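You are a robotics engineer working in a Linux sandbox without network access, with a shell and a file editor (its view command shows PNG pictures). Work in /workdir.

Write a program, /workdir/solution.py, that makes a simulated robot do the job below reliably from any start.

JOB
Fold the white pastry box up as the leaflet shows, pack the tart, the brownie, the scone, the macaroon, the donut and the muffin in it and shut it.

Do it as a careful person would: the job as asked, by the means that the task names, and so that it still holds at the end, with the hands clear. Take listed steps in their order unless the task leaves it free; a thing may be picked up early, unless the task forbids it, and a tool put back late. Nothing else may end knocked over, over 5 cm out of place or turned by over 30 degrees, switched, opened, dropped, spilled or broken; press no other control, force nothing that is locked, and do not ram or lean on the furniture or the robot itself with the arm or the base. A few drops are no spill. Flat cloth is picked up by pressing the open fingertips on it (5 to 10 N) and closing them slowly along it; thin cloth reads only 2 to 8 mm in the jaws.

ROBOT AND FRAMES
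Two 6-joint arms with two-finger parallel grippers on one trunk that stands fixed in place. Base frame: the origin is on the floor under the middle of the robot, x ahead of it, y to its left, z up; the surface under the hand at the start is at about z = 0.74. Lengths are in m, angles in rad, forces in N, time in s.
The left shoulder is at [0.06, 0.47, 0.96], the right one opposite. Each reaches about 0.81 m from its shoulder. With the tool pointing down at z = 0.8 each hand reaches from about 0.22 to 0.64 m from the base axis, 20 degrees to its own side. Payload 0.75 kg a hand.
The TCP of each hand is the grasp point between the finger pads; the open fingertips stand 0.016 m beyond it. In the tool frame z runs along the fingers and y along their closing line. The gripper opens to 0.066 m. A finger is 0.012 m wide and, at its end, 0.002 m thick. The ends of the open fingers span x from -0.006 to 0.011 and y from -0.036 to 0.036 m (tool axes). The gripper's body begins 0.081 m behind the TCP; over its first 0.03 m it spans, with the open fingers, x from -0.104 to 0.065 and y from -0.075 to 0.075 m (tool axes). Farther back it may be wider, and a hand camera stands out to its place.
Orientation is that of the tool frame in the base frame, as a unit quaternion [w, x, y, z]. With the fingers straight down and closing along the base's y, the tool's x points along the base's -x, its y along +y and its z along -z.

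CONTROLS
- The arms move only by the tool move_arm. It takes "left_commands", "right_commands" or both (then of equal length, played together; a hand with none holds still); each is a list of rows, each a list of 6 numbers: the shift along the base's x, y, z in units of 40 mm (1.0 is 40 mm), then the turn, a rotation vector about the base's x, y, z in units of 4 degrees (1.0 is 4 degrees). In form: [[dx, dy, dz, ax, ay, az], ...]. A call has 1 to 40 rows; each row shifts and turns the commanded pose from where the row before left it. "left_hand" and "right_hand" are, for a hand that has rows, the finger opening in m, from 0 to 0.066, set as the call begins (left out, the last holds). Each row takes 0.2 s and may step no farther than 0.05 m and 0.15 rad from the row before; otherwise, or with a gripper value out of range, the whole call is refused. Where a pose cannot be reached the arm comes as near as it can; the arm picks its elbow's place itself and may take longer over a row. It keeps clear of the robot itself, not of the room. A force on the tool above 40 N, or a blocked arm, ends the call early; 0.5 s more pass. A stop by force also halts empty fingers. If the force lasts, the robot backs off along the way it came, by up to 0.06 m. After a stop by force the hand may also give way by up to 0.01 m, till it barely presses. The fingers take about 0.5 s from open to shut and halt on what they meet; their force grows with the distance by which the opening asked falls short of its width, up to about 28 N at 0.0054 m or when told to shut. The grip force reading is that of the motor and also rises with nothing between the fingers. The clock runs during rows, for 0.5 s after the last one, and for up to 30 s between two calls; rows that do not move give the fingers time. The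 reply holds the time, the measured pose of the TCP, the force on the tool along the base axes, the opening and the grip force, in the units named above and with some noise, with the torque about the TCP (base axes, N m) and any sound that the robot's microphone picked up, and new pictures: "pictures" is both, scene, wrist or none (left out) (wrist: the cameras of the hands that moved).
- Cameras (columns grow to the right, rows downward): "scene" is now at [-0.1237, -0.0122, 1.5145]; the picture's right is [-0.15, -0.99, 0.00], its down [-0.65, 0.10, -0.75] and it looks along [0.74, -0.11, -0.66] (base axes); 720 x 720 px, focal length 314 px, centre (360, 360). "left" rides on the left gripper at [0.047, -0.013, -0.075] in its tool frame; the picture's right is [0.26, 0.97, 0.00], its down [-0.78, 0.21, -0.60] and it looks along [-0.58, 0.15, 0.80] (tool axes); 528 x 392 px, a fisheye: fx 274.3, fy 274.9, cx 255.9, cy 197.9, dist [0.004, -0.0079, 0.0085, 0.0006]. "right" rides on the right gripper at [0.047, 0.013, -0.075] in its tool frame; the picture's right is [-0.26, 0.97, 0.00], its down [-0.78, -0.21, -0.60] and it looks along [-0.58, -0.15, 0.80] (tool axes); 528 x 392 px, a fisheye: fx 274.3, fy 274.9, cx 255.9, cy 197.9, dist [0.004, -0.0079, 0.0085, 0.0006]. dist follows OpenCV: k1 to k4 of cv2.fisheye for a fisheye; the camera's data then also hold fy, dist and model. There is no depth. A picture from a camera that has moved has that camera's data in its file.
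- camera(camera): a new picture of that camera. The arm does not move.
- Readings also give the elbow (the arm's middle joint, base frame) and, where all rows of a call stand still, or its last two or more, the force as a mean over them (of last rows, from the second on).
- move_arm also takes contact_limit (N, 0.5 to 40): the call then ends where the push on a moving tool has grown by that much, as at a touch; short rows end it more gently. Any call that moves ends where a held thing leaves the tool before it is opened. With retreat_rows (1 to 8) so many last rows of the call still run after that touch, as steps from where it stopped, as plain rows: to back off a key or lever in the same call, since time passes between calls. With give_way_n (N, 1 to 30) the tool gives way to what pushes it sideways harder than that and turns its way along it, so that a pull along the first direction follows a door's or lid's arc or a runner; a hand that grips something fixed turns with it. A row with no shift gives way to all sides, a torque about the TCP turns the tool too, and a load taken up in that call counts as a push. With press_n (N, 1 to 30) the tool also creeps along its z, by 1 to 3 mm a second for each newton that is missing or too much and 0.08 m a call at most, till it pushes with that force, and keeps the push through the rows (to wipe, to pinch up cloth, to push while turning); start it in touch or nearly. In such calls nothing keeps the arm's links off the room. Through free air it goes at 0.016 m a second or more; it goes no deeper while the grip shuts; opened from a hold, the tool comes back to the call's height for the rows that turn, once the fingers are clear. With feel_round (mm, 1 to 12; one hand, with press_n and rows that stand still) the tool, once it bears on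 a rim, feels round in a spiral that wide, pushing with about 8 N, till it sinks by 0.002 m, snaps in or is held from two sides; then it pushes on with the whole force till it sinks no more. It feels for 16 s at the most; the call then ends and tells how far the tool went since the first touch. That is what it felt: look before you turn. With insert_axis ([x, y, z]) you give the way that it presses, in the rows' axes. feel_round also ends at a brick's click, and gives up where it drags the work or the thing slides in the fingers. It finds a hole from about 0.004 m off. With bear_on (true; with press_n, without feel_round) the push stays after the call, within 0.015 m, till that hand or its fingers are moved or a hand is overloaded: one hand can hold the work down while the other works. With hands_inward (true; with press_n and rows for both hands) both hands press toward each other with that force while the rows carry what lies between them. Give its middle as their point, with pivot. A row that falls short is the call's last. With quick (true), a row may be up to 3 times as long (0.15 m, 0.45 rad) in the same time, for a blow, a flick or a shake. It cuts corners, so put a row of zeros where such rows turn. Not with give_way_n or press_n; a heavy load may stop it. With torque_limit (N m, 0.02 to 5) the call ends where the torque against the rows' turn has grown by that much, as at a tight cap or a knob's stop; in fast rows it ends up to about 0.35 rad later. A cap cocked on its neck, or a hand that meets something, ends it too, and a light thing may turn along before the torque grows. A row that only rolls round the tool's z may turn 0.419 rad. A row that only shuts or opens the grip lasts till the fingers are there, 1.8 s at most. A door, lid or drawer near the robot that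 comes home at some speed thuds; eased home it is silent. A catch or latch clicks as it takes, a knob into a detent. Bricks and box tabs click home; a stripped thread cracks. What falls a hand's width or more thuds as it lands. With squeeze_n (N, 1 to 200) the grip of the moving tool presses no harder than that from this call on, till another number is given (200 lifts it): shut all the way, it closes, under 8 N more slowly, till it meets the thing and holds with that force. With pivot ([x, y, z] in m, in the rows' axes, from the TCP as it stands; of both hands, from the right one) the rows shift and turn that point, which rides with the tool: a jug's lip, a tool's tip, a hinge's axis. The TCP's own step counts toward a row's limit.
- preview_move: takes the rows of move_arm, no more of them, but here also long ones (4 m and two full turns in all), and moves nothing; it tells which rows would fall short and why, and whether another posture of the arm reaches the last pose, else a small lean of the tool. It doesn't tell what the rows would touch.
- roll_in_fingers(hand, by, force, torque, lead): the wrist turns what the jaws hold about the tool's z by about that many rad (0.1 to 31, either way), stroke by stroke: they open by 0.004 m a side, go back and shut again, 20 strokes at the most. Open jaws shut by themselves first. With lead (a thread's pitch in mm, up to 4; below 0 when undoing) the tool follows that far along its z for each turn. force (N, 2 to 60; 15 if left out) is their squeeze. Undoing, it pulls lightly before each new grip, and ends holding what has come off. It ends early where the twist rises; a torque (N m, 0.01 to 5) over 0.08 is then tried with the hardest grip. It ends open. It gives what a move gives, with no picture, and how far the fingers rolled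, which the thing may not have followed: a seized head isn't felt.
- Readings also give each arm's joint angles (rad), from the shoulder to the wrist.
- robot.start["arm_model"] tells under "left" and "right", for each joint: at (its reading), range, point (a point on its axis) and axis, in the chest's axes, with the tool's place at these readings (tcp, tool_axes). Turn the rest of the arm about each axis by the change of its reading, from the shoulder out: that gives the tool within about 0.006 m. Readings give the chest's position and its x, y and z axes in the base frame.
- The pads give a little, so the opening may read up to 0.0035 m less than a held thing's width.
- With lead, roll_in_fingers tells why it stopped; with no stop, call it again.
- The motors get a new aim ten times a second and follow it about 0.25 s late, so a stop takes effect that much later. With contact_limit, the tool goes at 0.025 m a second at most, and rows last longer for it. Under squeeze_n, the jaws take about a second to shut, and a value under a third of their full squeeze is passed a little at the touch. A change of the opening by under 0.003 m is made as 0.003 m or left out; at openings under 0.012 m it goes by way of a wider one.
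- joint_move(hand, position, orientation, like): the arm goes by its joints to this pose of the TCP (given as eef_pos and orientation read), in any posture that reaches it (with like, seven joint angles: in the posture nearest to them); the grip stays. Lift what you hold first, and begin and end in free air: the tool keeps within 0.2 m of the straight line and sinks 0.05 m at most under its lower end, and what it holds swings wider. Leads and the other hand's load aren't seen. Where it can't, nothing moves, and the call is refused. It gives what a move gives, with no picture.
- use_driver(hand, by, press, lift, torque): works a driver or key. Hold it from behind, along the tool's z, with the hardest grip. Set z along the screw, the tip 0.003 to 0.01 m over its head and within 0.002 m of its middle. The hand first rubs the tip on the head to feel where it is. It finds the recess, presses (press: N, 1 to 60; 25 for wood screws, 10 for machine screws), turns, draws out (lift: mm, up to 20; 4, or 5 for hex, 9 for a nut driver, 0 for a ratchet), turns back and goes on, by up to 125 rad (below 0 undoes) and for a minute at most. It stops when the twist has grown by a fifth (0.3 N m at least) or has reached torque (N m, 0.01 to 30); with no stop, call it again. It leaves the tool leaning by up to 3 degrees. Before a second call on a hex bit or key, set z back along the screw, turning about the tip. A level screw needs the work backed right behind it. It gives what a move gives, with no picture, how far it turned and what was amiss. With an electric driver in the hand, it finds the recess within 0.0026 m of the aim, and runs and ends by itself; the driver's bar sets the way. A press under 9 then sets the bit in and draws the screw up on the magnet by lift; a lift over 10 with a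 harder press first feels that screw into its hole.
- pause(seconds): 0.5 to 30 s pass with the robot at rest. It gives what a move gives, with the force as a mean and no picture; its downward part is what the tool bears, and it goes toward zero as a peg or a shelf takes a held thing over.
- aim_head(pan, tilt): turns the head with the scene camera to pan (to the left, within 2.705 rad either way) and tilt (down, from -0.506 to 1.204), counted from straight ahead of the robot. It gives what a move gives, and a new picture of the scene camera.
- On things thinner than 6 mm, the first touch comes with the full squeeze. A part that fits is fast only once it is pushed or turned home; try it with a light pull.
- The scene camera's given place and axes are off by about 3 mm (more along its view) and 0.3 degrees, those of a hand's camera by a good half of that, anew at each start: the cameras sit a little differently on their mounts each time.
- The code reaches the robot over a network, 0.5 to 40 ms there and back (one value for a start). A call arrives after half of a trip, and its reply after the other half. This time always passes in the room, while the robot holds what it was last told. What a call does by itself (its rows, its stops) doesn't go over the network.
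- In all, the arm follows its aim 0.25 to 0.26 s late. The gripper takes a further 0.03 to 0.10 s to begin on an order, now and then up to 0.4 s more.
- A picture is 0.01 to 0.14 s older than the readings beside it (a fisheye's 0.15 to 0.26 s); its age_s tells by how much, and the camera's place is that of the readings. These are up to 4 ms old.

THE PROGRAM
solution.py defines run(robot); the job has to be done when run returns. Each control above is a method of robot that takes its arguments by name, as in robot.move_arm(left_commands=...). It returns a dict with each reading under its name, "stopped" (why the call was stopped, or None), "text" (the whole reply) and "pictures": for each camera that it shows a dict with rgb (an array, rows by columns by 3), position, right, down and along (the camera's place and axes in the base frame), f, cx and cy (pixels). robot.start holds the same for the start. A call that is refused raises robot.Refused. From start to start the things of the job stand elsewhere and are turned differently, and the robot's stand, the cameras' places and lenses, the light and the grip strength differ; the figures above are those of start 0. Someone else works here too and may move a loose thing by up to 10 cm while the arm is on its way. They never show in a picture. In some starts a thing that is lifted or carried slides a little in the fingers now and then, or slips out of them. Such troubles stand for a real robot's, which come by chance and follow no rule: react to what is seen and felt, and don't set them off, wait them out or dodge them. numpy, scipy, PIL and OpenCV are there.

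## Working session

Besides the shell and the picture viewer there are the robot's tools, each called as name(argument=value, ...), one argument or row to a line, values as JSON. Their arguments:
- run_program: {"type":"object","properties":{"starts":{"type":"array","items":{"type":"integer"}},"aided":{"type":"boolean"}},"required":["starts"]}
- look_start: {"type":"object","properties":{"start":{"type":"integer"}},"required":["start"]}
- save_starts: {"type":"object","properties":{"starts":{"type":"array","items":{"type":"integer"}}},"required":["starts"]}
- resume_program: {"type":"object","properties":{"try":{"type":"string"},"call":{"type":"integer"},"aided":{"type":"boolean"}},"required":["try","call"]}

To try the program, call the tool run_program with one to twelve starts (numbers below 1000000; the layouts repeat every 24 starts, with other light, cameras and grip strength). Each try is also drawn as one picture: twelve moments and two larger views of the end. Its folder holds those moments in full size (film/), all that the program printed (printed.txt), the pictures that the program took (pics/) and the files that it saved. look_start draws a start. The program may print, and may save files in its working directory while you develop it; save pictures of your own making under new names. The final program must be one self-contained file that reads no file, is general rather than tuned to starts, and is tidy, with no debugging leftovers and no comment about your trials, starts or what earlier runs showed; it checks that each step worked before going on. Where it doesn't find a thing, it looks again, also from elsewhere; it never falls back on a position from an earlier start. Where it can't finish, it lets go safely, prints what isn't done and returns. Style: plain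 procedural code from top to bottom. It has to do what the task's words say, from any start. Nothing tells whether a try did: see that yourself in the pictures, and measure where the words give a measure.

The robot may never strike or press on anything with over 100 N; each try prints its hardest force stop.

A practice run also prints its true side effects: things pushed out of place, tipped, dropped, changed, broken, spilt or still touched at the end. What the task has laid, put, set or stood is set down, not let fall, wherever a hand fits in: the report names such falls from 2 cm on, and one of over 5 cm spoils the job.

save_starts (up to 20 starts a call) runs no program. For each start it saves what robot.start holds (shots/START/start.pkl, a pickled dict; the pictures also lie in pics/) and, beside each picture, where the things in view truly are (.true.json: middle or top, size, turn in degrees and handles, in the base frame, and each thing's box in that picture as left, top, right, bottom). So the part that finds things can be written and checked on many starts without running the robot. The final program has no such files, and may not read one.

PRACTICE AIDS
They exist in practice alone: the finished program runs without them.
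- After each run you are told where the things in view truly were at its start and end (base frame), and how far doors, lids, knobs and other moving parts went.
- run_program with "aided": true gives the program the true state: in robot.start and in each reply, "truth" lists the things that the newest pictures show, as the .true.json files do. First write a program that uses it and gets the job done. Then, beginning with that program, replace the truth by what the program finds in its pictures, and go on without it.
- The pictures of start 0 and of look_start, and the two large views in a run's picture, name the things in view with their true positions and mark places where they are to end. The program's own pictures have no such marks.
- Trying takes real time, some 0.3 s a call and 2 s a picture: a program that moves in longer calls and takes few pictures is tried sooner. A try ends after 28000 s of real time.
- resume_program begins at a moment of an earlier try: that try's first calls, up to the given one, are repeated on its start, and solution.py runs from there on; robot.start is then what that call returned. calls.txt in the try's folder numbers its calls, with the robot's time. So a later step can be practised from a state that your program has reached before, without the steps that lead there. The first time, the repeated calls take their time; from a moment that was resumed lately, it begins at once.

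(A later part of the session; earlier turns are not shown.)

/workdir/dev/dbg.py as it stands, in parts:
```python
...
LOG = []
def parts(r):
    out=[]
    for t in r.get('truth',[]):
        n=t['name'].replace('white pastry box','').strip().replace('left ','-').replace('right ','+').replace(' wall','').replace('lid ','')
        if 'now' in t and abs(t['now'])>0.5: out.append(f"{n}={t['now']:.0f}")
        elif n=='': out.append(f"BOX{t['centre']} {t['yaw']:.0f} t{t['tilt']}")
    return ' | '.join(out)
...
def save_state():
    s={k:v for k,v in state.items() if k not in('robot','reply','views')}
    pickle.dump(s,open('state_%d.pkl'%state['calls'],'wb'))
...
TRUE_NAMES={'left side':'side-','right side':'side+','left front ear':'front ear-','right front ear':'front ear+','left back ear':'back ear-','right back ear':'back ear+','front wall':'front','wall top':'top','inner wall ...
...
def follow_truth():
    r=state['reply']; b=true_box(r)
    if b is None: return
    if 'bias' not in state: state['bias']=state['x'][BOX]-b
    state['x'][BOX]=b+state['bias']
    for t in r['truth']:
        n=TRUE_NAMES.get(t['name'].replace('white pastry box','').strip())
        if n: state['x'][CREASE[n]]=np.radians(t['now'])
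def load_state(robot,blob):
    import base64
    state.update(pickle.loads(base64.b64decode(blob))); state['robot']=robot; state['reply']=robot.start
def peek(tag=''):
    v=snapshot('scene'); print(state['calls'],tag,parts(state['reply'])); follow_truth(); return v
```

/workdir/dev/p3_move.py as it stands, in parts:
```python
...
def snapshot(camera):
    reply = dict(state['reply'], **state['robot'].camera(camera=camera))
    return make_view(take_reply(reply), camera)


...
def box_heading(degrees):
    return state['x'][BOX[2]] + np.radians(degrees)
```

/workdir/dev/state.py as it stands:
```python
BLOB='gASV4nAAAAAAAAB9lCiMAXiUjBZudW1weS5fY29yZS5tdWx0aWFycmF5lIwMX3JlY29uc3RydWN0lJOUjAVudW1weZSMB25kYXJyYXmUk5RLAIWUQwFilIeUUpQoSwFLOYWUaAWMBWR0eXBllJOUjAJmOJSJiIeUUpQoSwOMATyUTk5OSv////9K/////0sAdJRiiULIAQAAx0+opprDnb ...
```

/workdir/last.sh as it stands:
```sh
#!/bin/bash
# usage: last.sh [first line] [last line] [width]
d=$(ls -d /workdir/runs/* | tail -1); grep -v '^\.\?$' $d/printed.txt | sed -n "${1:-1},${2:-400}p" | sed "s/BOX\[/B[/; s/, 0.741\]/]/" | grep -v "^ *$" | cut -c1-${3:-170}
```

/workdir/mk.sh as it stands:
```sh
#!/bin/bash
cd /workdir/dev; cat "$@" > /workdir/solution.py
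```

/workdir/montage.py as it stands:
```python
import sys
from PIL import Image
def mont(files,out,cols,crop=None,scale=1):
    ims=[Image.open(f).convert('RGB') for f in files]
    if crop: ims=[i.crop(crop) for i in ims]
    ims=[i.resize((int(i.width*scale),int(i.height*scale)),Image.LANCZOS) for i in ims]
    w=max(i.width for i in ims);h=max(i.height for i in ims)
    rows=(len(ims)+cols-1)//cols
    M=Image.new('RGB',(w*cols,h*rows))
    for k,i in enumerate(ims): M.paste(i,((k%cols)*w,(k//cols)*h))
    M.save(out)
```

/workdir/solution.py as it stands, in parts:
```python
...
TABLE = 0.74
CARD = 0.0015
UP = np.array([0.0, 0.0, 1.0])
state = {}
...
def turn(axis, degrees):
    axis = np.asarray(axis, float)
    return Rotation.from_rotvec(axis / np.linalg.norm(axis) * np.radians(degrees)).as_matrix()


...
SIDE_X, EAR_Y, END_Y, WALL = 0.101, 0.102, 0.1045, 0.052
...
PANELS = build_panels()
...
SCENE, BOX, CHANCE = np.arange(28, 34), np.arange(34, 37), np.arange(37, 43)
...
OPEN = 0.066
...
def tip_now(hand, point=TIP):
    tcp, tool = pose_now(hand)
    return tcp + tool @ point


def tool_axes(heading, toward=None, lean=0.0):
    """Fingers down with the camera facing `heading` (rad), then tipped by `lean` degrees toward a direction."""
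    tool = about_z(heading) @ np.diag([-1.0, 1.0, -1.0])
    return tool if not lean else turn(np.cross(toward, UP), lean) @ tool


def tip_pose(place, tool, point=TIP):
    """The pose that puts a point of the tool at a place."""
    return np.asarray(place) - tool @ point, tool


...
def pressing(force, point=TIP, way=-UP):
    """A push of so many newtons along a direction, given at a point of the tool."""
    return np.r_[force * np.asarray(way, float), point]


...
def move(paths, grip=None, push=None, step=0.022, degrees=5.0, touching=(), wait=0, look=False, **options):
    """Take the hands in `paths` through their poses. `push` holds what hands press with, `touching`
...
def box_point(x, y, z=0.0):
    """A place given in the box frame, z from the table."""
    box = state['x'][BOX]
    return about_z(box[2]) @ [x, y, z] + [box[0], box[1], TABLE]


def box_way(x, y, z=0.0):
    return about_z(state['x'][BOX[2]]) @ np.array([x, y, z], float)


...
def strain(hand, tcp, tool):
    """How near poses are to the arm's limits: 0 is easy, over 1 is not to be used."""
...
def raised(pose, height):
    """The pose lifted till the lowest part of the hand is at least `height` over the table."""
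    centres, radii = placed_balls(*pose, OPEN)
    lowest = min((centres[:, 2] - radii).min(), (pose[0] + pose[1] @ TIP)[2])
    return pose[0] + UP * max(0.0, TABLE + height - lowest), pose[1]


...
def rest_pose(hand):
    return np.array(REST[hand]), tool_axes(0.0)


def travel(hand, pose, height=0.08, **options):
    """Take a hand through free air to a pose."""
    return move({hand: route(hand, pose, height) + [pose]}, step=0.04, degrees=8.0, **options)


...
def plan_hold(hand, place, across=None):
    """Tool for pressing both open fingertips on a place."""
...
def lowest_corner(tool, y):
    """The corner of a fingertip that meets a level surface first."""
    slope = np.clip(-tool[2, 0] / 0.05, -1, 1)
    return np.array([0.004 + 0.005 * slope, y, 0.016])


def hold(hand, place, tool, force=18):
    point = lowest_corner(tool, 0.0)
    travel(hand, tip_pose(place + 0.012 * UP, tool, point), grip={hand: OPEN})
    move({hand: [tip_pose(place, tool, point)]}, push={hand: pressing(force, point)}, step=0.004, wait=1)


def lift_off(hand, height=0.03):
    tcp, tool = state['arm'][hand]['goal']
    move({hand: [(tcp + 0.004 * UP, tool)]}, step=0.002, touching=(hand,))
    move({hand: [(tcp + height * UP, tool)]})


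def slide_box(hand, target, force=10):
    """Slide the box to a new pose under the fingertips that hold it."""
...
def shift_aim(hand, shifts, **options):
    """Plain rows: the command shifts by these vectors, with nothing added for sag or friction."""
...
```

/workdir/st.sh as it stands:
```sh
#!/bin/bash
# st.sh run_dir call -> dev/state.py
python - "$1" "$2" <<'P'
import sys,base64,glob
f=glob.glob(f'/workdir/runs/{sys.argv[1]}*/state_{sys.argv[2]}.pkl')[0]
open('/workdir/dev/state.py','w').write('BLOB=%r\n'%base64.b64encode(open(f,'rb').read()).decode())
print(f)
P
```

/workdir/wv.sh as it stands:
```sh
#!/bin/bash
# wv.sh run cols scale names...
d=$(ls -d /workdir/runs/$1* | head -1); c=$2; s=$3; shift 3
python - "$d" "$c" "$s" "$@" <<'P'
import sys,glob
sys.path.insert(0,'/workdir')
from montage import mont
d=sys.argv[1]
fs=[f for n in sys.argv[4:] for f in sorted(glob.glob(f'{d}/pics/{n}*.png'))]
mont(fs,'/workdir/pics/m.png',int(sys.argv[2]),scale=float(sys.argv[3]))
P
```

```bash
cd /workdir; ./last.sh 1 60 220; ls runs/027_start5 runs/027_start5/pics | head -80
```

```text
34  B[0.406, 0.188] -4 t0
38  B[0.406, 0.189] -4 t0
side 0 sq 5 b 0.5 p 16 n 2 d(1.9,-1.1/1.6 w65 f0) i(1.6,-1.0/1.5 w61 f4) r(0.7,10.6/1.9 w61 f3) A=12.6
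wing 0 sq 5 b 0.5 p 16 n 2 d(3.6,-1.3/1.3 w66 f0) i(-4.7,-1.1/0.5 w46 f2) r(-5.7,6.0/-0.3 w45 f0) A=1.2
side 0 sq 8 b 0.5 p 16 n 2 d(2.5,-1.4/1.3 w64 f0) i(2.5,-0.9/1.4 w61 f7) r(1.6,10.1/1.7 w61 f6) A=12.3
wing 0 sq 8 b 0.5 p 16 n 2 d(1.6,-1.0/1.9 w65 f0) i(-5.0,-0.7/0.8 w47 f2) r(-6.8,6.3/-0.1 w45 f0) A=0.0
side 0 sq 13 b 0.5 p 16 n 2 d(3.0,-1.0/1.6 w66 f0) i(-0.9,-0.7/1.6 w58 f11) r(-3.3,9.8/1.9 w57 f11) A=11.4
wing 0 sq 13 b 0.5 p 16 n 2 d(3.5,-0.6/2.1 w66 f0) i(-4.7,-0.4/1.1 w45 f1) r(-5.9,6.2/0.2 w44 f0) A=0.0
side 0 sq 8 b 1.5 p 20 n 2 d(3.7,-1.0/2.5 w65 f0) i(1.8,-0.7/1.7 w54 f6) r(1.0,9.5/1.8 w54 f4) A=11.3
wing 0 sq 8 b 1.5 p 20 n 2 d(2.7,-1.2/2.5 w64 f0) i(-4.0,-0.7/1.2 w45 f2) r(-6.1,6.3/0.2 w44 f0) A=0.0
side 0 sq 8 b 0.5 p 16 n 5 d(3.9,-0.8/1.7 w65 f0) i(2.7,-0.7/1.7 w62 f5) r(1.7,10.4/2.0 w61 f8) A=12.3
wing 0 sq 8 b 0.5 p 16 n 5 d(2.3,-0.5/2.6 w65 f0) i(-3.8,-0.4/1.2 w46 f0) r(-4.9,6.4/0.3 w46 f0) A=0.0
side 0 sq 8 b -0.5 p 16 n 2 d(2.3,-0.2/2.0 w66 f0) i(2.4,-0.1/2.0 w65 f7) r(-6.4,9.2/2.0 w53 f0) A=0.0
wing 0 sq 8 b -0.5 p 16 n 2 d(1.3,-0.7/1.2 w65 f0) i(-6.1,-0.3/0.5 w46 f2) r(-7.6,6.4/0.1 w45 f0) A=0.0
side 15 sq 8 b 0.5 p 16 n 2 d(2.7,-0.4/2.4 w65 f0) i(2.1,-0.3/2.0 w61 f7) r(-9.7,8.0/1.9 w47 f1) A=0.3
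wing 15 sq 8 b 0.5 p 16 n 2 d(2.7,-0.7/1.6 w66 f0) i(-5.4,-0.4/1.0 w46 f2) r(-6.7,6.5/0.2 w45 f0) A=0.0
side 0 sq 8 b 0.5 p 10 n 2 d(4.7,-0.6/1.9 w65 f0) i(2.7,-0.5/1.8 w62 f6) r(-5.4,9.1/2.0 w50 f0) A=0.0
wing 0 sq 8 b 0.5 p 10 n 2 d(2.1,-0.6/2.2 w65 f0) i(-4.8,-0.3/1.2 w47 f1) r(-5.9,6.9/0.4 w46 f0) A=0.0
side 25 sq 8 b 0.5 p 16 n 2 d(3.7,-0.2/2.5 w66 f0) i(2.5,-0.4/2.0 w62 f4) r(-7.4,8.2/2.1 w50 f1) A=1.2
wing 25 sq 8 b 0.5 p 16 n 2 d(3.5,-0.2/1.8 w65 f0) i(-3.3,-0.2/0.8 w45 f2) r(-4.8,6.3/0.7 w44 f0) A=0.1
runs/027_start5:
calls.txt
film
film.png
pics
printed.txt
solution.py

runs/027_start5/pics:
044_scene.json
044_scene.png
045_scene.json
045_scene.png
050_scene.json
050_scene.png
056_left.json
056_left.png
061_left.json
061_left.png
066_left.json
066_left.png
071_left.json
071_left.png
077_left.json
077_left.png
081_left.json
081_left.png
087_left.json
087_left.png
091_left.json
091_left.png
097_left.json
097_left.png
101_left.json
101_left.png
106_left.json
106_left.png
111_left.json
111_left.png
116_left.json
116_left.png
120_left.json
120_left.png
125_left.json
125_left.png
129_left.json
129_left.png
134_left.json
134_left.png
139_left.json
139_left.png
143_left.json
143_left.png
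148_left.json
148_left.png
153_left.json
153_left.png
157_left.json
157_left.png
162_left.json
162_left.png
166_left.json
166_left.png
171_left.json
171_left.png
175_left.json
175_left.png
179_left.json
179_left.png
184_left.json
184_left.png
189_left.json
189_left.png
193_left.json
193_left.png
197_left.json
197_left.png
202_left.json
202_left.png
206_left.json
```

```bash
cd /workdir; ./wv.sh 027 2 1.2 056 066 071 077
```

```text
(no output)
```

View /workdir/pics/m.png

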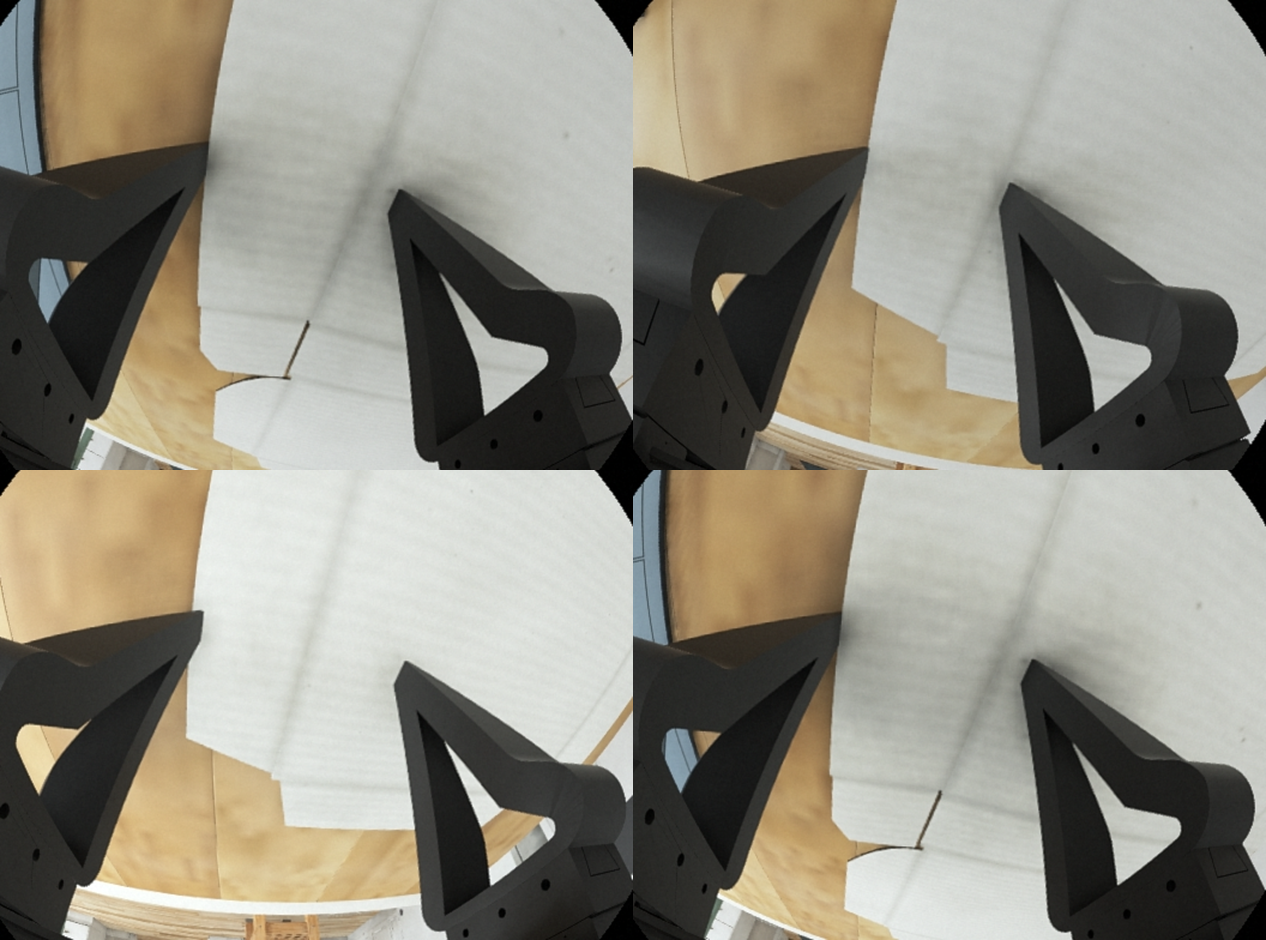

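```bash
cd /workdir
./st.sh 018 7
cat > dev/p6_pinch.py <<'E'
# ---------------------------------------------------------------- raising a flap with one hand
# The inner fingertip pins the parent panel at `depth` from the crease; the outer finger works the flap.

WIDTH = {'side': WALL, 'wing': 0.043, 'flap': 0.044, 'inner': 0.0493}


def flap_spot(name, offset, finger, lean):
    """Where and how a hand stands over a crease; `finger` is the outer one, `lean` is along the crease."""
    _, crease, reach, _ = PANELS[name]
    inward = -box_way(*reach)
    along = np.cross(inward, UP)
    tool = turn(inward, lean) @ tool_axes(np.arctan2(along[1], along[0]) + (np.pi if finger > 0 else 0))
    return {'name': name, 'at': box_point(*crease) + offset * along, 'inward': inward, 'tool': tool,
            'finger': finger, 'width': WIDTH[name.rstrip('+-')]}


def inner_tip(spot, opening):
    return lowest_corner(spot['tool'], -spot['finger'] * opening / 2)


def pinch_pose(spot, depth, height, tilt, opening):
    tool = turn(np.cross(UP, spot['inward']), tilt) @ spot['tool']
    return tip_pose(spot['at'] + depth * spot['inward'] + height * UP, tool, inner_tip(spot, opening))


def jaws(hand):
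    return state['reply'][hand + '_grip_width'], state['reply'][hand + '_finger_force']


def tip_heights(hand, spot):
    opening = jaws(hand)[0]
    return np.array([tip_now(hand, inner_tip(spot, s * opening))[2] - TABLE for s in (1, -1)])


def tip_depth(hand, spot):
    return (tip_now(hand, inner_tip(spot, jaws(hand)[0])) - spot['at']) @ spot['inward']


def pin(hand, spot, depth, tilt, opening, force, share=1.0, height=CARD, **options):
    """Press with the inner fingertip, which bears `share` of the force; the outer one bears the rest."""
    point = inner_tip(spot, (2 * share - 1) * opening)
    options = dict({'step': 0.004, 'degrees': 4.0}, **options)
    return move({hand: [pinch_pose(spot, depth, height, tilt, opening)]}, push={hand: pressing(force, point)}, **options)


def unpin(hand, spot, depth, tilt, opening, height=0.008):
    move({hand: [pinch_pose(spot, depth, height, tilt, opening)]}, touching=(hand,), step=0.004, wait=1)
E
cat > dev/e12.py <<'E'
NAMES={v:k for k,v in TRUE_NAMES.items()}
def ang(name):
    t=[t['now'] for t in state['reply'].get('truth',[]) if t['name'].replace('white pastry box','').strip()==NAMES[name]]
    return t[0] if t else -99
def rep(hand,spot,t):
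    h=tip_heights(hand,spot)*1000; w,f=jaws(hand)
    tilt=np.degrees(np.arcsin((h[1]-h[0])/1000/max(w,0.003)).clip(-2,2))
    return '%s(D%.1f z%.1f/%.1f w%.1f f%.0f%s)'%(t,tip_depth(hand,spot)*1000,h[0],h[1],w*1000,f,' A=%.1f'%ang(spot['name']) if state['reply'].get('pictures') else '')
def first_lift(hand,spot,tilts=(8,14)):
    o=[]; D=OPEN-spot['width']-0.006
    travel(hand,pinch_pose(spot,D,0.012,-4.5,OPEN),height=0.03,grip={hand:OPEN},squeeze_n=200)
    pin(hand,spot,D,-4.5,OPEN,10,share=0,height=0.0045,wait=1); zo=tip_heights(hand,spot)[1]; o.append(rep(hand,spot,'o'))
    pin(hand,spot,D,0.5,OPEN,10,degrees=2,wait=1); zi=tip_heights(hand,spot)[0]; o.append(rep(hand,spot,'i'))
    level=-np.degrees((zi-zo)/OPEN)-0.2
    for k in range(3):
        pin(hand,spot,D,level,OPEN,20,share=0.5,height=zi,degrees=1,wait=1); o.append(rep(hand,spot,'l'))
        h=tip_heights(hand,spot)-[zi,zo]
        if abs(h[1]-h[0])<0.0003: break
        level-=1.3*np.degrees((h[1]-h[0])/OPEN)
    shift_aim(hand,np.zeros((6,3)),squeeze_n=7,**{hand+'_hand':spot['width']+0.004}); o.append(rep(hand,spot,'c'))
    w=jaws(hand)[0]; D=tip_depth(hand,spot)
    for t in tilts:
        pin(hand,spot,D,t,w,18,height=zi,degrees=5,look=True); o.append(rep(hand,spot,'t%d'%t))
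    unpin(hand,spot,D,t,w)
    move({hand:[pinch_pose(spot,OPEN-spot['width']-0.008,0.015,0,OPEN)]},grip={hand:OPEN},squeeze_n=200,look=True); o.append(rep(hand,spot,'rel')); follow_truth()
    print(state['calls'],spot['name'],' '.join(o))
    return level,zi
def second_lift(hand,spot,level,zi,tilts=(12,24,36)):
    o=[]; D=OPEN-spot['width']-0.006
    pin(hand,spot,D,level+0.7,OPEN,18,share=0.7,height=zi,wait=1); o.append(rep(hand,spot,'l'))
    shift_aim(hand,np.zeros((6,3)),squeeze_n=7,**{hand+'_hand':0.02}); o.append(rep(hand,spot,'c'))
    D=tip_depth(hand,spot)
    for t in tilts:
        w=jaws(hand)[0]
        pin(hand,spot,D,t,w,18,height=zi,degrees=4,look=True); o.append(rep(hand,spot,'t%d'%t))
    unpin(hand,spot,D,t,jaws(hand)[0])
    move({hand:[pinch_pose(spot,OPEN-spot['width']-0.008,0.015,8,OPEN)]},grip={hand:OPEN},squeeze_n=200,look=True); o.append(rep(hand,spot,'rel')); follow_truth()
    print(state['calls'],'  2nd',' '.join(o))
def close_over(hand,spot,D,zi,steps):
    o=[]
    t,w=steps[0]
    move({hand:[pinch_pose(spot,D,0.012,t,OPEN)]},grip={hand:OPEN},squeeze_n=200,step=0.01)
    pin(hand,spot,D,t,OPEN,18,height=zi,wait=1); o.append(rep(hand,spot,'l'))
    for k,(t,w) in enumerate(steps[1:]):
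        pin(hand,spot,D,t,w,18,height=zi,grip={hand:w},squeeze_n=14,look=k%2==1 or k==len(steps)-2); o.append(rep(hand,spot,'t%d'%t))
    unpin(hand,spot,D,t,w)
    move({hand:[pinch_pose(spot,D,0.012,25,OPEN)]},grip={hand:OPEN},squeeze_n=200,step=0.01,look=True); o.append(rep(hand,spot,'rel')); follow_truth()
    print(state['calls'],'  over',' '.join(o))
def run(robot):
    load_state(robot,BLOB); peek(); travel('right',rest_pose('right'))
    hand='left'
    p=box_point(0,0.08); tr,tool=plan_hold(hand,p); hold(hand,p,tool); slide_box(hand,state['x'][BOX]+[0.02,0,0]); lift_off(hand); peek(); save_state()
    for name,off,finger in (('side+',0.03,-1),('side-',-0.03,-1),('wing+',0.01,-1)):
        best=min((max(strain(hand,*pinch_pose(flap_spot(name,off,f,0),0.01,0,t,0.04)) for t in (0,48)),f) for f in (1,-1)); print(name,best)
        finger=best[1]; S=lambda: flap_spot(name,off,finger,0)
        level,zi=first_lift(hand,S())
        second_lift(hand,S(),level,zi)
        W=S()['width']
        close_over(hand,S(),OPEN-W*0.93-0.006,zi,[(1,OPEN),(2,0.054),(3,0.044),(8,0.034),(20,0.026),(35,0.018),(48,0.010),(48,0.004)])
        close_over(hand,S(),0.022 if W>0.05 else 0.036,zi,[(20,OPEN),(25,0.055),(32,0.044),(40,0.034),(48,0.025),(48,0.016),(48,0.006)])
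        move({hand:[raised(state['arm'][hand]['goal'],0.08)]}); peek(); save_state()
    print(' '*3500)
E
cat > mke.sh <<'E'
#!/bin/bash
./mk.sh $(cd dev; ls p[0-9]_*.py) dbg.py state.py "$@"
E
./mke.sh e12.py; python -c "import ast;ast.parse(open('solution.py').read())"
```

```text
/workdir/runs/018_start5/state_7.pkl
```

resume_program(
  try="018_start5",
  call=7,
  aided=true,
)

```text
start 5: the program ran to its end; ended at 235 s after 127 calls; force stops 1, the hardest at 40 N; side effects: none; picture: runs/028_start5/film.png
truly, at the start (base frame, m): white pastry box middle [0.415, 0.226, 0.741], turned -4.0 degrees; tart middle [0.314, -0.241, 0.751], turned -155.0 degrees; white pastry box inside top [0.415, 0.227, 0.742], turned -4.0 degrees; brownie middle [0.333, -0.323, 0.751], turned -35.0 degrees; scone middle [0.337, -0.135, 0.753], turned -80.0 degrees; macaroon middle [0.547, -0.065, 0.754], turned -7.0 degrees; donut middle [0.428, -0.306, 0.75], turned 150.0 degrees; muffin middle [0.493, -0.182, 0.755], turned 65.0 degrees; white pastry box left front ear middle [0.28, 0.103, 0.741], turned to -0.0 degrees (shut 90.0, open 0.0); white pastry box front wall middle [0.406, 0.095, 0.741], turned to -0.0 degrees (shut 90.0, open 0.0); white pastry box wall top middle [0.405, 0.067, 0.741], turned to -0.0 degrees (shut 90.0, open 0.0); white pastry box inner wall middle [0.403, 0.039, 0.741], turned to -0.0 degrees (shut 90.0, open 0.0); white pastry box left side middle [0.288, 0.234, 0.741], turned to 0.0 degrees (shut 90.0, open 0.0); white pastry box right front ear middle [0.533, 0.086, 0.741], turned to -0.0 degrees (shut 90.0, open 0.0); white pastry box right side middle [0.542, 0.217, 0.741], turned to 0.0 degrees (shut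 90.0, open 0.0); white pastry box left back ear middle [0.298, 0.364, 0.741], turned to 0.0 degrees (shut 90.0, open 0.0)
truly, at the end (base frame, m): white pastry box middle [0.421, 0.212, 0.741], turned -8.0 degrees; tart middle [0.314, -0.241, 0.751], turned -155.0 degrees; white pastry box inside top [0.421, 0.213, 0.742], turned -8.0 degrees; brownie middle [0.333, -0.323, 0.751], turned -35.0 degrees; scone middle [0.337, -0.135, 0.753], turned -80.0 degrees; macaroon middle [0.547, -0.065, 0.754], turned -7.0 degrees; donut middle [0.428, -0.306, 0.75], turned 150.0 degrees; muffin middle [0.493, -0.182, 0.755], turned 65.0 degrees; white pastry box right lid wing middle [0.573, 0.456, 0.741], turned to 0.2 degrees (shut 90.0, open 0.0); white pastry box lid middle [0.455, 0.467, 0.741], turned to 0.0 degrees (shut 90.0, open 0.0); white pastry box lid flap middle [0.471, 0.589, 0.741], turned to 0.2 degrees (shut 90.0, open 0.0); white pastry box right back ear middle [0.56, 0.325, 0.755], turned to -0.0 degrees (shut 90.0, open 0.0); white pastry box back wall middle [0.438, 0.342, 0.741], turned to -0.0 degrees (shut 90.0, open 0.0); white pastry box left lid wing middle [0.338, 0.487, 0.741], turned to 0.6 degrees (shut 90.0, open 0.0); white pastry box left back ear middle [0.313, 0.358, 0.747], turned to 0.5 degrees (shut 90.0, open 0.0); white pastry box right side middle [0.543, 0.196, 0.755], turned to 32.2 degrees (shut 90.0, open 0.0)
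truly, parts that move: white pastry box left front ear turns from 90 (shut) to 0 (open) degrees: -0 at the start, -0 to 0.2 on the way, 0.2 at the end; white pastry box front wall turns from 90 (shut) to 0 (open) degrees: -0 at the start, -0 to 0.2 on the way, 0.1 at the end; white pastry box wall top turns from 90 (shut) to 0 (open) degrees: -0 at the start, -0 to -0 on the way, 0 at the end; white pastry box inner wall turns from 90 (shut) to 0 (open) degrees: -0 at the start, -0 to -0 on the way, -0 at the end; white pastry box left side turns from 90 (shut) to 0 (open) degrees: 0 at the start, 0 to 37.1 on the way, 12.4 at the end; white pastry box right front ear turns from 90 (shut) to 0 (open) degrees: -0 at the start, -0 to -0 on the way, -0 at the end; white pastry box right side turns from 90 (shut) to 0 (open) degrees: 0 at the start, 0 to 76.5 on the way, 32.2 at the end; white pastry box left back ear turns from 90 (shut) to 0 (open) degrees: 0 at the start, 0 to 0.9 on the way, 0.5 at the end
```

```bash
cd /workdir; ./last.sh 1 60 420
```

```text
8  B[0.415, 0.226] -4 t0
15  B[0.434, 0.222] -4 t0
side+ (np.float64(0.4422002006215921), 1)
25 side+ o(D9.6 z4.1/-1.6 w65.1 f0) i(D9.6 z1.0/1.0 w65.9 f0) l(D9.8 z1.3/-1.6 w65.6 f0) l(D9.4 z0.9/-1.6 w65.9 f0) c(D8.4 z0.8/-1.6 w62.1 f8) t8(D8.5 z1.3/10.0 w61.8 f7 A=12.6) t14(D8.5 z1.4/15.9 w61.3 f5 A=19.4) rel(D7.8 z16.1/15.8 w65.9 f0 A=3.3)
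32   2nd l(D10.5 z0.9/-0.9 w65.9 f0) c(D9.4 z0.9/-1.3 w63.7 f8) t12(D9.6 z1.2/14.2 w62.9 f5 A=20.6) t24(D9.6 z1.5/26.2 w61.3 f6 A=35.0) t36(D6.6 z2.6/22.0 w34.3 f0 A=18.5) rel(D5.9 z15.9/25.0 w65.9 f0 A=18.5)
43   over l(D13.2 z0.9/1.9 w65.9 f0) t2(D10.8 z1.3/4.2 w58.3 f7) t3(D9.7 z1.2/4.1 w47.0 f10 A=22.8) t8(D13.4 z1.9/8.6 w44.8 f14) t20(D15.9 z2.7/18.4 w44.8 f14 A=40.3) t35(D18.3 z3.4/29.1 w44.6 f12) t48(D18.8 z3.2/36.8 w44.8 f13 A=68.3) t48(D18.7 z3.0/37.0 w45.1 f15 A=68.7) rel(D11.3 z12.5/40.4 w65.9 f0 A=37.3)
53   over l(D25.3 z1.7/23.6 w64.8 f0) t25(D23.6 z2.1/25.6 w56.2 f0) t32(D24.6 z2.4/26.1 w45.1 f0 A=32.2) t40(D24.3 z2.6/22.6 w31.9 f0) t48(D24.6 z2.8/21.7 w25.7 f0 A=32.2) t48(D24.4 z2.7/12.8 w13.8 f0) t48(D23.9 z2.7/9.9 w9.7 f0 A=32.2) rel(D22.7 z11.8/39.7 w65.9 f0 A=32.2)
55  B[0.39, 0.224] -7 t0 | +side=32
side- (np.float64(0.2780552518855555), -1)
64 side- o(D5.7 z3.2/-1.7 w65.9 f0) i(D5.3 z2.8/3.5 w65.6 f0) l(D5.6 z2.8/-1.8 w65.9 f0) c(D2.0 z3.0/-1.1 w56.7 f2) t8(D0.4 z3.0/10.9 w56.2 f0 A=0.0) t14(D0.4 z3.3/16.4 w55.9 f0 A=0.0) rel(D5.0 z14.5/14.7 w65.9 f0 A=0.0)
  !! 65 ["left hand out of reach, approached as far as the arm can: row 4 (row 4: the arm would meet the robot's body; short by 0.004 m and 0.017 rad)"]
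71   2nd l(D2.6 z2.8/0.9 w65.9 f0) c(D-4.0 z2.7/0.8 w50.2 f6) t12(D-3.8 z2.9/12.8 w50.0 f6 A=13.4) t24(D-3.9 z3.3/23.0 w50.0 f6 A=25.1) t36(D-3.3 z3.4/32.0 w49.7 f5 A=37.1) rel(D1.7 z8.6/18.5 w65.9 f0 A=13.3)
  !! 78 ['stopped in row 4 (left hand): the force on the tool passed its limit at 40 N (the readings are from after the stop); the commanded pose is now the mea']
82   over l(D7.9 z2.8/4.0 w65.3 f0) t2(D5.5 z2.9/5.3 w54.8 f3) t3(D6.7 z2.8/6.6 w53.2 f13 A=16.2) t8(D11.6 z2.9/10.6 w49.7 f12) t20(D13.7 z3.5/20.6 w48.6 f12 A=32.5) t35(D16.1 z3.9/31.7 w55.4 f0) t48(D10.7 z4.0/11.4 w10.0 f0 A=8.0) t48(D8.3 z4.1/4.3 w0.3 f0 A=7.2) rel(D13.0 z8.7/35.7 w65.6 f0 A=12.2)
92   over l(D21.0 z3.3/25.1 w64.3 f0) t25(D18.4 z3.4/25.9 w53.7 f0) t32(D16.1 z3.5/26.1 w42.1 f0 A=12.2) t40(D16.5 z3.6/24.0 w31.6 f0) t48(D18.6 z3.7/22.5 w25.1 f0 A=12.3) t48(D17.7 z3.6/13.4 w13.2 f0) t48(D19.5 z3.8/9.9 w8.1 f0 A=12.3) rel(D23.3 z11.7/39.2 w65.9 f0 A=12.4)
94  B[0.42, 0.216] -7 t0 | -side=12 | -back ear=1 | -wing=1 | +side=32
wing+ (np.float64(1.1172922899759496), -1)
104 wing+ o(D16.1 z3.1/-1.3 w65.9 f0) i(D16.3 z-0.7/0.4 w65.9 f0) l(D16.8 z-0.9/-1.3 w65.3 f0) c(D14.6 z-1.0/-1.6 w60.2 f4) t8(D11.8 z-1.0/5.5 w48.3 f2 A=0.1) t14(D11.4 z-0.7/10.7 w47.5 f0 A=0.1) rel(D13.6 z16.2/17.4 w65.9 f0 A=0.1)
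  !! 111 ["left hand out of reach, approached as far as the arm can: row 2 (row 2: the arm can't take that pose from this posture; short by 0.016 m and 0.105 rad"]
111   2nd l(D19.6 z-0.9/-1.4 w65.9 f0) c(D17.8 z-0.8/-1.3 w64.5 f4) t12(D13.9 z-0.9/8.8 w49.1 f2 A=0.1) t24(D9.6 z-0.2/10.7 w27.0 f0 A=0.1) t36(D10.5 z0.4/12.8 w20.3 f0 A=0.1) rel(D26.2 z1.7/38.6 w65.9 f0 A=0.1)
  !! 118 ["left hand out of reach, approached as far as the arm can: row 4 (row 4: the arm can't take that pose from this posture; short by 0.002 m and 0.052 rad"]
  !! 119 ["left hand out of reach, approached as far as the arm can: row 1 (row 1: the arm can't take that pose from this posture; short by 0.01 m and 0.052 rad)"]
  !! 120 ["left hand out of reach, approached as far as the arm can: row 1 (row 1: the arm can't take that pose from this posture; short by 0.01 m and 0.052 rad)"]
  !! 121 ["left hand out of reach, approached as far as the arm can: row 1 (row 1: the arm can't take that pose from this posture; short by 0.009 m and 0.087 rad"]
122   over l(D23.5 z-1.1/-0.5 w65.9 f0) t2(D22.3 z-1.1/0.5 w54.3 f1) t3(D20.5 z-0.9/1.1 w44.3 f0 A=0.1) t8(D19.5 z-0.7/4.2 w35.4 f0) t20(D19.1 z-0.6/7.9 w24.8 f0 A=0.1) t35(D18.3 z0.1/9.9 w19.4 f0) t48(D17.2 z0.0/4.8 w9.5 f0 A=0.1) t48(D16.2 z0.1/1.1 w1.9 f0 A=0.1) rel(D31.7 z0.3/26.7 w65.9 f0 A=0.2)
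  !! 132 ["left hand out of reach, approached as far as the arm can: row 4 (row 4: the arm can't take that pose from this posture; short by 0.013 m and 0.105 rad"]
132   over l(D39.9 z-0.3/21.5 w65.9 f0) t25(D35.8 z-0.1/22.7 w54.3 f0) t32(D33.7 z0.1/23.8 w44.3 f0 A=0.2) t40(D32.5 z0.2/23.1 w34.8 f0) t48(D31.2 z0.3/18.1 w23.5 f0 A=0.2) t48(D31.1 z0.4/11.5 w14.6 f0) t48(D31.1 z0.4/7.7 w9.5 f0 A=0.2) rel(D41.3 z1.8/38.6 w65.6 f0 A=0.2)
134  B[0.421, 0.212] -8 t0 | -wing=1 | +side=32
```

```bash
cd /workdir; ./st.sh 028 15
python - <<'E'
s=open('dev/e12.py').read()
open('dev/dbg.py','a').write(s[:s.index('def first_lift')])
E
cat > dev/e13.py <<'E'
def softness(hand,x,y,tag):
    tool=tool_axes(box_heading(-90),box_way(1,0),10); pt=lowest_corner(tool,0)*[1,0,1]+[0,-OPEN/2,0]
    if (tool@pt)[2]>(tool@(pt*[1,-1,1]))[2]: pt=pt*[1,-1,1]
    p=box_point(x,y); travel(hand,tip_pose(p+0.01*UP,tool,pt),height=0.01); o=[]
    for f in (2,5,10,20):
        move({hand:[tip_pose(p+0.001*UP,tool,pt)]},push={hand:pressing(f,pt)},step=0.004,wait=2)
        o.append('%d:%.2f(%.0f)'%(f,(tip_now(hand,pt)[2]-TABLE)*1000,state['reply'][hand+'_ft_force'][2]))
    print(tag,' '.join(o)); move({hand:[tip_pose(p+0.012*UP,tool,pt)]},touching=[hand],step=0.004)
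def run(robot):
    load_state(robot,BLOB); hand='left'
    for x,y,t in ((0.17,0.07,'table'),(0.13,0.07,'side'),(0.08,0.07,'floor'),(0.08,0.13,'back'),(0.08,0.25,'lid'),(0.12,0.25,'wing'),(0.16,0.25,'table')): softness(hand,x,y,t)
    S=lambda: flap_spot('wing+',0.0,-1,0)
    peek(); spot=S(); o=[]; D=OPEN-spot['width']-0.005
    travel(hand,pinch_pose(spot,D,0.012,-4.5,OPEN),height=0.02,grip={hand:OPEN},squeeze_n=200)
    pin(hand,spot,D,-4.5,OPEN,4,share=0,height=0.0045,wait=1); zo=tip_heights(hand,spot)[1]; o.append(rep(hand,spot,'o'))
    pin(hand,spot,D,0.5,OPEN,9,degrees=2,wait=1); zi=tip_heights(hand,spot)[0]; o.append(rep(hand,spot,'i')); print(' '.join(o))
    level=-np.degrees((zi-zo)/OPEN)
    for sq,gap in ((1.5,0.1),(2.5,0.1),(4,0.1),(1.5,-0.1),(2.5,-0.1),(4,-0.2),(6,-0.2)):
      for again in range(2):
        o=[]; spot=S()
        move({hand:[pinch_pose(spot,D,0.008,level,OPEN)]},grip={hand:OPEN},squeeze_n=200)
        for k in range(4):
            pin(hand,spot,D,level,OPEN,11,share=0.85,height=zi,degrees=1,wait=1)
            e=tip_heights(hand,spot)[1]-zo-gap/1000
            if abs(e)<0.00015: break
            level-=np.degrees(e/OPEN)
        o.append(rep(hand,spot,'l%d'%k))
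        shift_aim(hand,np.zeros((10,3)),squeeze_n=sq,**{hand+'_hand':0.04}); o.append(rep(hand,spot,'c'))
        w=jaws(hand)[0]; d=tip_depth(hand,spot)
        pin(hand,spot,d,10,w,11,height=zi,degrees=6,look=True); o.append(rep(hand,spot,'t'))
        unpin(hand,spot,d,10,w)
        move({hand:[pinch_pose(spot,D,0.012,0,OPEN)]},grip={hand:OPEN},squeeze_n=200,look=True); o.append('rel A=%.1f'%ang('wing+')); follow_truth()
        print(sq,gap,' '.join(o))
      pin(hand,spot,D-0.018,-6,OPEN,4,share=0,height=0.008); unpin(hand,spot,D-0.018,-6,OPEN,0.018)
    print(' '*3500)
E
./mke.sh e13.py
```

```text
/workdir/runs/028_start5/state_15.pkl
```

resume_program(
  try="028_start5",
  call=15,
  aided=true,
)

```text
start 5: the program ran to its end; ended at 326 s after 170 calls; force stops 0; side effects: none; picture: runs/029_start5/film.png
truly, at the start (base frame, m): white pastry box middle [0.415, 0.226, 0.741], turned -4.0 degrees; tart middle [0.314, -0.241, 0.751], turned -155.0 degrees; white pastry box inside top [0.415, 0.227, 0.742], turned -4.0 degrees; brownie middle [0.333, -0.323, 0.751], turned -35.0 degrees; scone middle [0.337, -0.135, 0.753], turned -80.0 degrees; macaroon middle [0.547, -0.065, 0.754], turned -7.0 degrees; donut middle [0.428, -0.306, 0.75], turned 150.0 degrees; muffin middle [0.493, -0.182, 0.755], turned 65.0 degrees; white pastry box left front ear middle [0.28, 0.103, 0.741], turned to -0.0 degrees (shut 90.0, open 0.0); white pastry box front wall middle [0.406, 0.095, 0.741], turned to -0.0 degrees (shut 90.0, open 0.0); white pastry box wall top middle [0.405, 0.067, 0.741], turned to -0.0 degrees (shut 90.0, open 0.0); white pastry box inner wall middle [0.403, 0.039, 0.741], turned to -0.0 degrees (shut 90.0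, open 0.0); white pastry box left side middle [0.288, 0.234, 0.741], turned to 0.0 degrees (shut 90.0, open 0.0); white pastry box right front ear middle [0.533, 0.086, 0.741], turned to -0.0 degrees (shut 90.0, open 0.0); white pastry box right side middle [0.542, 0.217, 0.741], turned to 0.0 degrees (shut 90.0, open 0.0); white pastry box left back ear middle [0.298, 0.364, 0.741], turned to 0.0 degrees (shut 90.0, open 0.0)
truly, at the end (base frame, m): white pastry box middle [0.482, 0.22, 0.741], turned -8.0 degrees; tart middle [0.314, -0.241, 0.751], turned -155.0 degrees; white pastry box inside top [0.482, 0.222, 0.742], turned -8.0 degrees; brownie middle [0.333, -0.323, 0.751], turned -35.0 degrees; scone middle [0.337, -0.135, 0.753], turned -80.0 degrees; macaroon middle [0.547, -0.065, 0.754], turned -7.0 degrees; donut middle [0.428, -0.306, 0.75], turned 150.0 degrees; muffin middle [0.493, -0.182, 0.755], turned 65.0 degrees; white pastry box right lid wing middle [0.638, 0.462, 0.741], turned to 0.1 degrees (shut 90.0, open 0.0); white pastry box lid middle [0.52, 0.475, 0.741], turned to 0.0 degrees (shut 90.0, open 0.0); white pastry box right back ear middle [0.627, 0.331, 0.741], turned to 0.0 degrees (shut 90.0, open 0.0); white pastry box lid flap middle [0.538, 0.597, 0.741], turned to 0.0 degrees (shut 90.0, open 0.0); white pastry box back wall middle [0.501, 0.35, 0.741], turned to -0.0 degrees (shut 90.0, open 0.0); white pastry box left lid wing middle [0.403, 0.497, 0.741], turned to 0.0 degrees (shut 90.0, open 0.0); white pastry box right side middle [0.608, 0.202, 0.741], turned to 0.0 degrees (shut 90.0, open 0.0); white pastry box left back ear middle [0.376, 0.367, 0.741], turned to 0.0 degrees (shut 90.0, open 0.0)
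truly, parts that move: white pastry box left front ear turns from 90 (shut) to 0 (open) degrees: -0 at the start, -0 to -0 on the way, -0 at the end; white pastry box front wall turns from 90 (shut) to 0 (open) degrees: -0 at the start, -0 to -0 on the way, 0 at the end; white pastry box wall top turns from 90 (shut) to 0 (open) degrees: -0 at the start, -0 to -0 on the way, -0 at the end; white pastry box inner wall turns from 90 (shut) to 0 (open) degrees: -0 at the start, -0 to -0 on the way, -0 at the end; white pastry box left side turns from 90 (shut) to 0 (open) degrees: 0 at the start, 0 to 0 on the way, 0 at the end; white pastry box right front ear turns from 90 (shut) to 0 (open) degrees: -0 at the start, -0 to -0 on the way, 0 at the end; white pastry box right side turns from 90 (shut) to 0 (open) degrees: 0 at the start, 0 to 0 on the way, 0 at the end; white pastry box left back ear turns from 90 (shut) to 0 (open) degrees: 0 at the start, 0 to 0 on the way, 0 at the end
```

```bash
cd /workdir; ./last.sh 1 60 300
```

```text
table 2:0.63(4) 5:-1.67(3) 10:-1.16(1) 20:-2.05(13)
side 2:0.88(6) 5:0.38(8) 10:0.28(11) 20:0.18(15)
floor 2:1.14(5) 5:1.27(8) 10:1.11(12) 20:0.99(17)
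back 2:1.71(3) 5:0.87(4) 10:0.76(12) 20:0.55(19)
lid 2:1.02(2) 5:-0.66(10) 10:-0.49(5) 20:-0.60(12)
wing 2:-0.25(4) 5:0.66(3) 10:-0.73(5) 20:-0.82(10)
table 2:1.02(3) 5:-1.50(2) 10:-1.42(2) 20:-3.00(9)
58  B[0.426, 0.221] -3 t0
o(D20.3 z3.7/-1.2 w65.9 f0) i(D19.4 z-0.6/-0.3 w65.9 f0)
1.5 0.1 l0(D19.4 z-0.6/-1.1 w65.9 f0) c(D15.5 z-1.0/-1.5 w59.7 f2) t(D11.7 z-0.5/7.5 w47.0 f0 A=0.0) rel A=0.0
1.5 0.1 l2(D18.2 z-0.9/-1.0 w65.9 f0) c(D13.5 z-0.7/-0.9 w52.1 f1) t(D12.1 z-0.7/6.9 w45.6 f1 A=0.0) rel A=0.0
2.5 0.1 l3(D20.2 z-0.9/-1.0 w65.9 f0) c(D7.3 z-0.9/-0.8 w40.5 f1) t(D7.4 z-0.7/6.2 w40.2 f0 A=0.1) rel A=0.1
2.5 0.1 l3(D18.9 z-0.9/-1.5 w65.9 f0) c(D18.1 z-0.9/-1.5 w63.7 f2) t(D12.0 z-0.7/7.6 w48.6 f0 A=0.0) rel A=0.0
4 0.1 l1(D20.1 z-0.9/-1.2 w65.6 f0) c(D6.4 z-1.2/-1.6 w40.0 f1) t(D6.3 z-1.0/5.9 w39.2 f0 A=0.0) rel A=0.0
4 0.1 l3(D19.6 z-1.2/-1.4 w65.9 f0) c(D18.1 z-1.1/-1.3 w63.7 f2) t(D16.2 z-0.8/8.2 w54.0 f2 A=0.1) rel A=0.1
1.5 -0.1 l1(D20.4 z-0.8/-1.4 w65.9 f0) c(D19.1 z-0.9/-1.6 w63.7 f3) t(D14.7 z-0.7/7.3 w48.1 f0 A=0.0) rel A=0.0
1.5 -0.1 l0(D17.3 z-1.0/-1.2 w65.9 f0) c(D16.2 z-1.1/-1.2 w63.5 f2) t(D11.6 z-1.1/7.0 w48.3 f1 A=0.1) rel A=0.1
2.5 -0.1 l3(D20.7 z-1.3/-1.4 w65.9 f0) c(D19.5 z-1.3/-1.0 w63.7 f2) t(D15.6 z-0.7/7.3 w47.5 f0 A=0.1) rel A=0.1
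2.5 -0.1 l2(D18.9 z-0.7/-1.4 w65.3 f0) c(D5.5 z-1.2/-1.5 w41.0 f1) t(D5.5 z-0.9/6.1 w40.5 f0 A=0.0) rel A=0.0
4 -0.2 l2(D18.0 z-1.1/-1.4 w65.6 f0) c(D8.6 z-1.1/-1.5 w41.3 f0) t(D8.6 z-1.0/6.0 w40.5 f0 A=0.0) rel A=0.0
4 -0.2 l0(D18.3 z-1.2/-1.4 w65.9 f0) c(D10.1 z-1.3/-1.5 w48.6 f2) t(D9.5 z-1.0/6.1 w41.6 f1 A=0.1) rel A=0.1
6 -0.2 l3(D20.5 z-1.5/-1.5 w65.9 f0) c(D6.0 z-1.2/-0.9 w39.7 f1) t(D6.4 z-1.3/5.5 w39.2 f0 A=0.1) rel A=0.1
6 -0.2 l3(D18.7 z-1.4/-1.6 w65.9 f0) c(D7.4 z-1.5/-1.6 w39.4 f2) t(D7.3 z-1.2/5.7 w38.6 f0 A=0.1) rel A=0.1
```

```bash
cd /workdir
./st.sh 028 55
cat > dev/e14.py <<'E'
def allparts(tag):
    snapshot('scene'); r=state['reply']
    print(state['calls'],tag,' | '.join('%s z%.0f %s'%(t['name'].replace('white pastry box','').strip().replace('left ','-').replace('right ','+'),(t['centre'][2]-0.74)*1000,'%.1f'%t['now'] if 'now' in t else 't%s'%t.get('tilt')) for t in r['truth'] if 'box' in t['name'] and 'inside' not in t['name']))
def run(robot):
    load_state(robot,BLOB); hand='left'; peek()
    spot=flap_spot('side+',0.0,1,0); o=[]
    travel(hand,pinch_pose(spot,0.012,0.03,-12,OPEN),height=0.05,grip={hand:OPEN},squeeze_n=200)
    move({hand:[pinch_pose(spot,0.012,0.018,-12,OPEN)]},step=0.005)
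    for w,t,z in ((0.054,-12,0.015),(0.042,-12,0.012),(0.03,-10,0.009),(0.018,-6,0.006),(0.0,0,0.005)):
        move({hand:[pinch_pose(spot,0.012*w/OPEN,z,t,w)]},grip={hand:w},step=0.005,look=True); o.append(rep(hand,spot,'c'))
    print(' '.join(o)); allparts('grasped'); save_state()
    for z in (0.035,0.07):
        move({hand:[pinch_pose(spot,0,z,0,0)]},step=0.01,wait=2,look=True); allparts('lift'); print('   ',parts(LOG[-2][2]))
    move({hand:[pinch_pose(spot,0,0.005,0,0)]},step=0.01,wait=2); allparts('down')
    move({hand:[pinch_pose(spot,0.004,0.005,45,0)]},step=0.01,wait=2,look=True); print(rep(hand,spot,'t45')); allparts('t45')
    move({hand:[pinch_pose(spot,0.03,0.02,20,OPEN)]},grip={hand:OPEN},step=0.01,wait=2,look=True); print(rep(hand,spot,'rel'))
    move({hand:[raised(state['arm'][hand]['goal'],0.08)]}); allparts('rel'); follow_truth(); save_state()
    print(' '*3500)
E
./mke.sh e14.py
```

```text
/workdir/runs/028_start5/state_55.pkl
```

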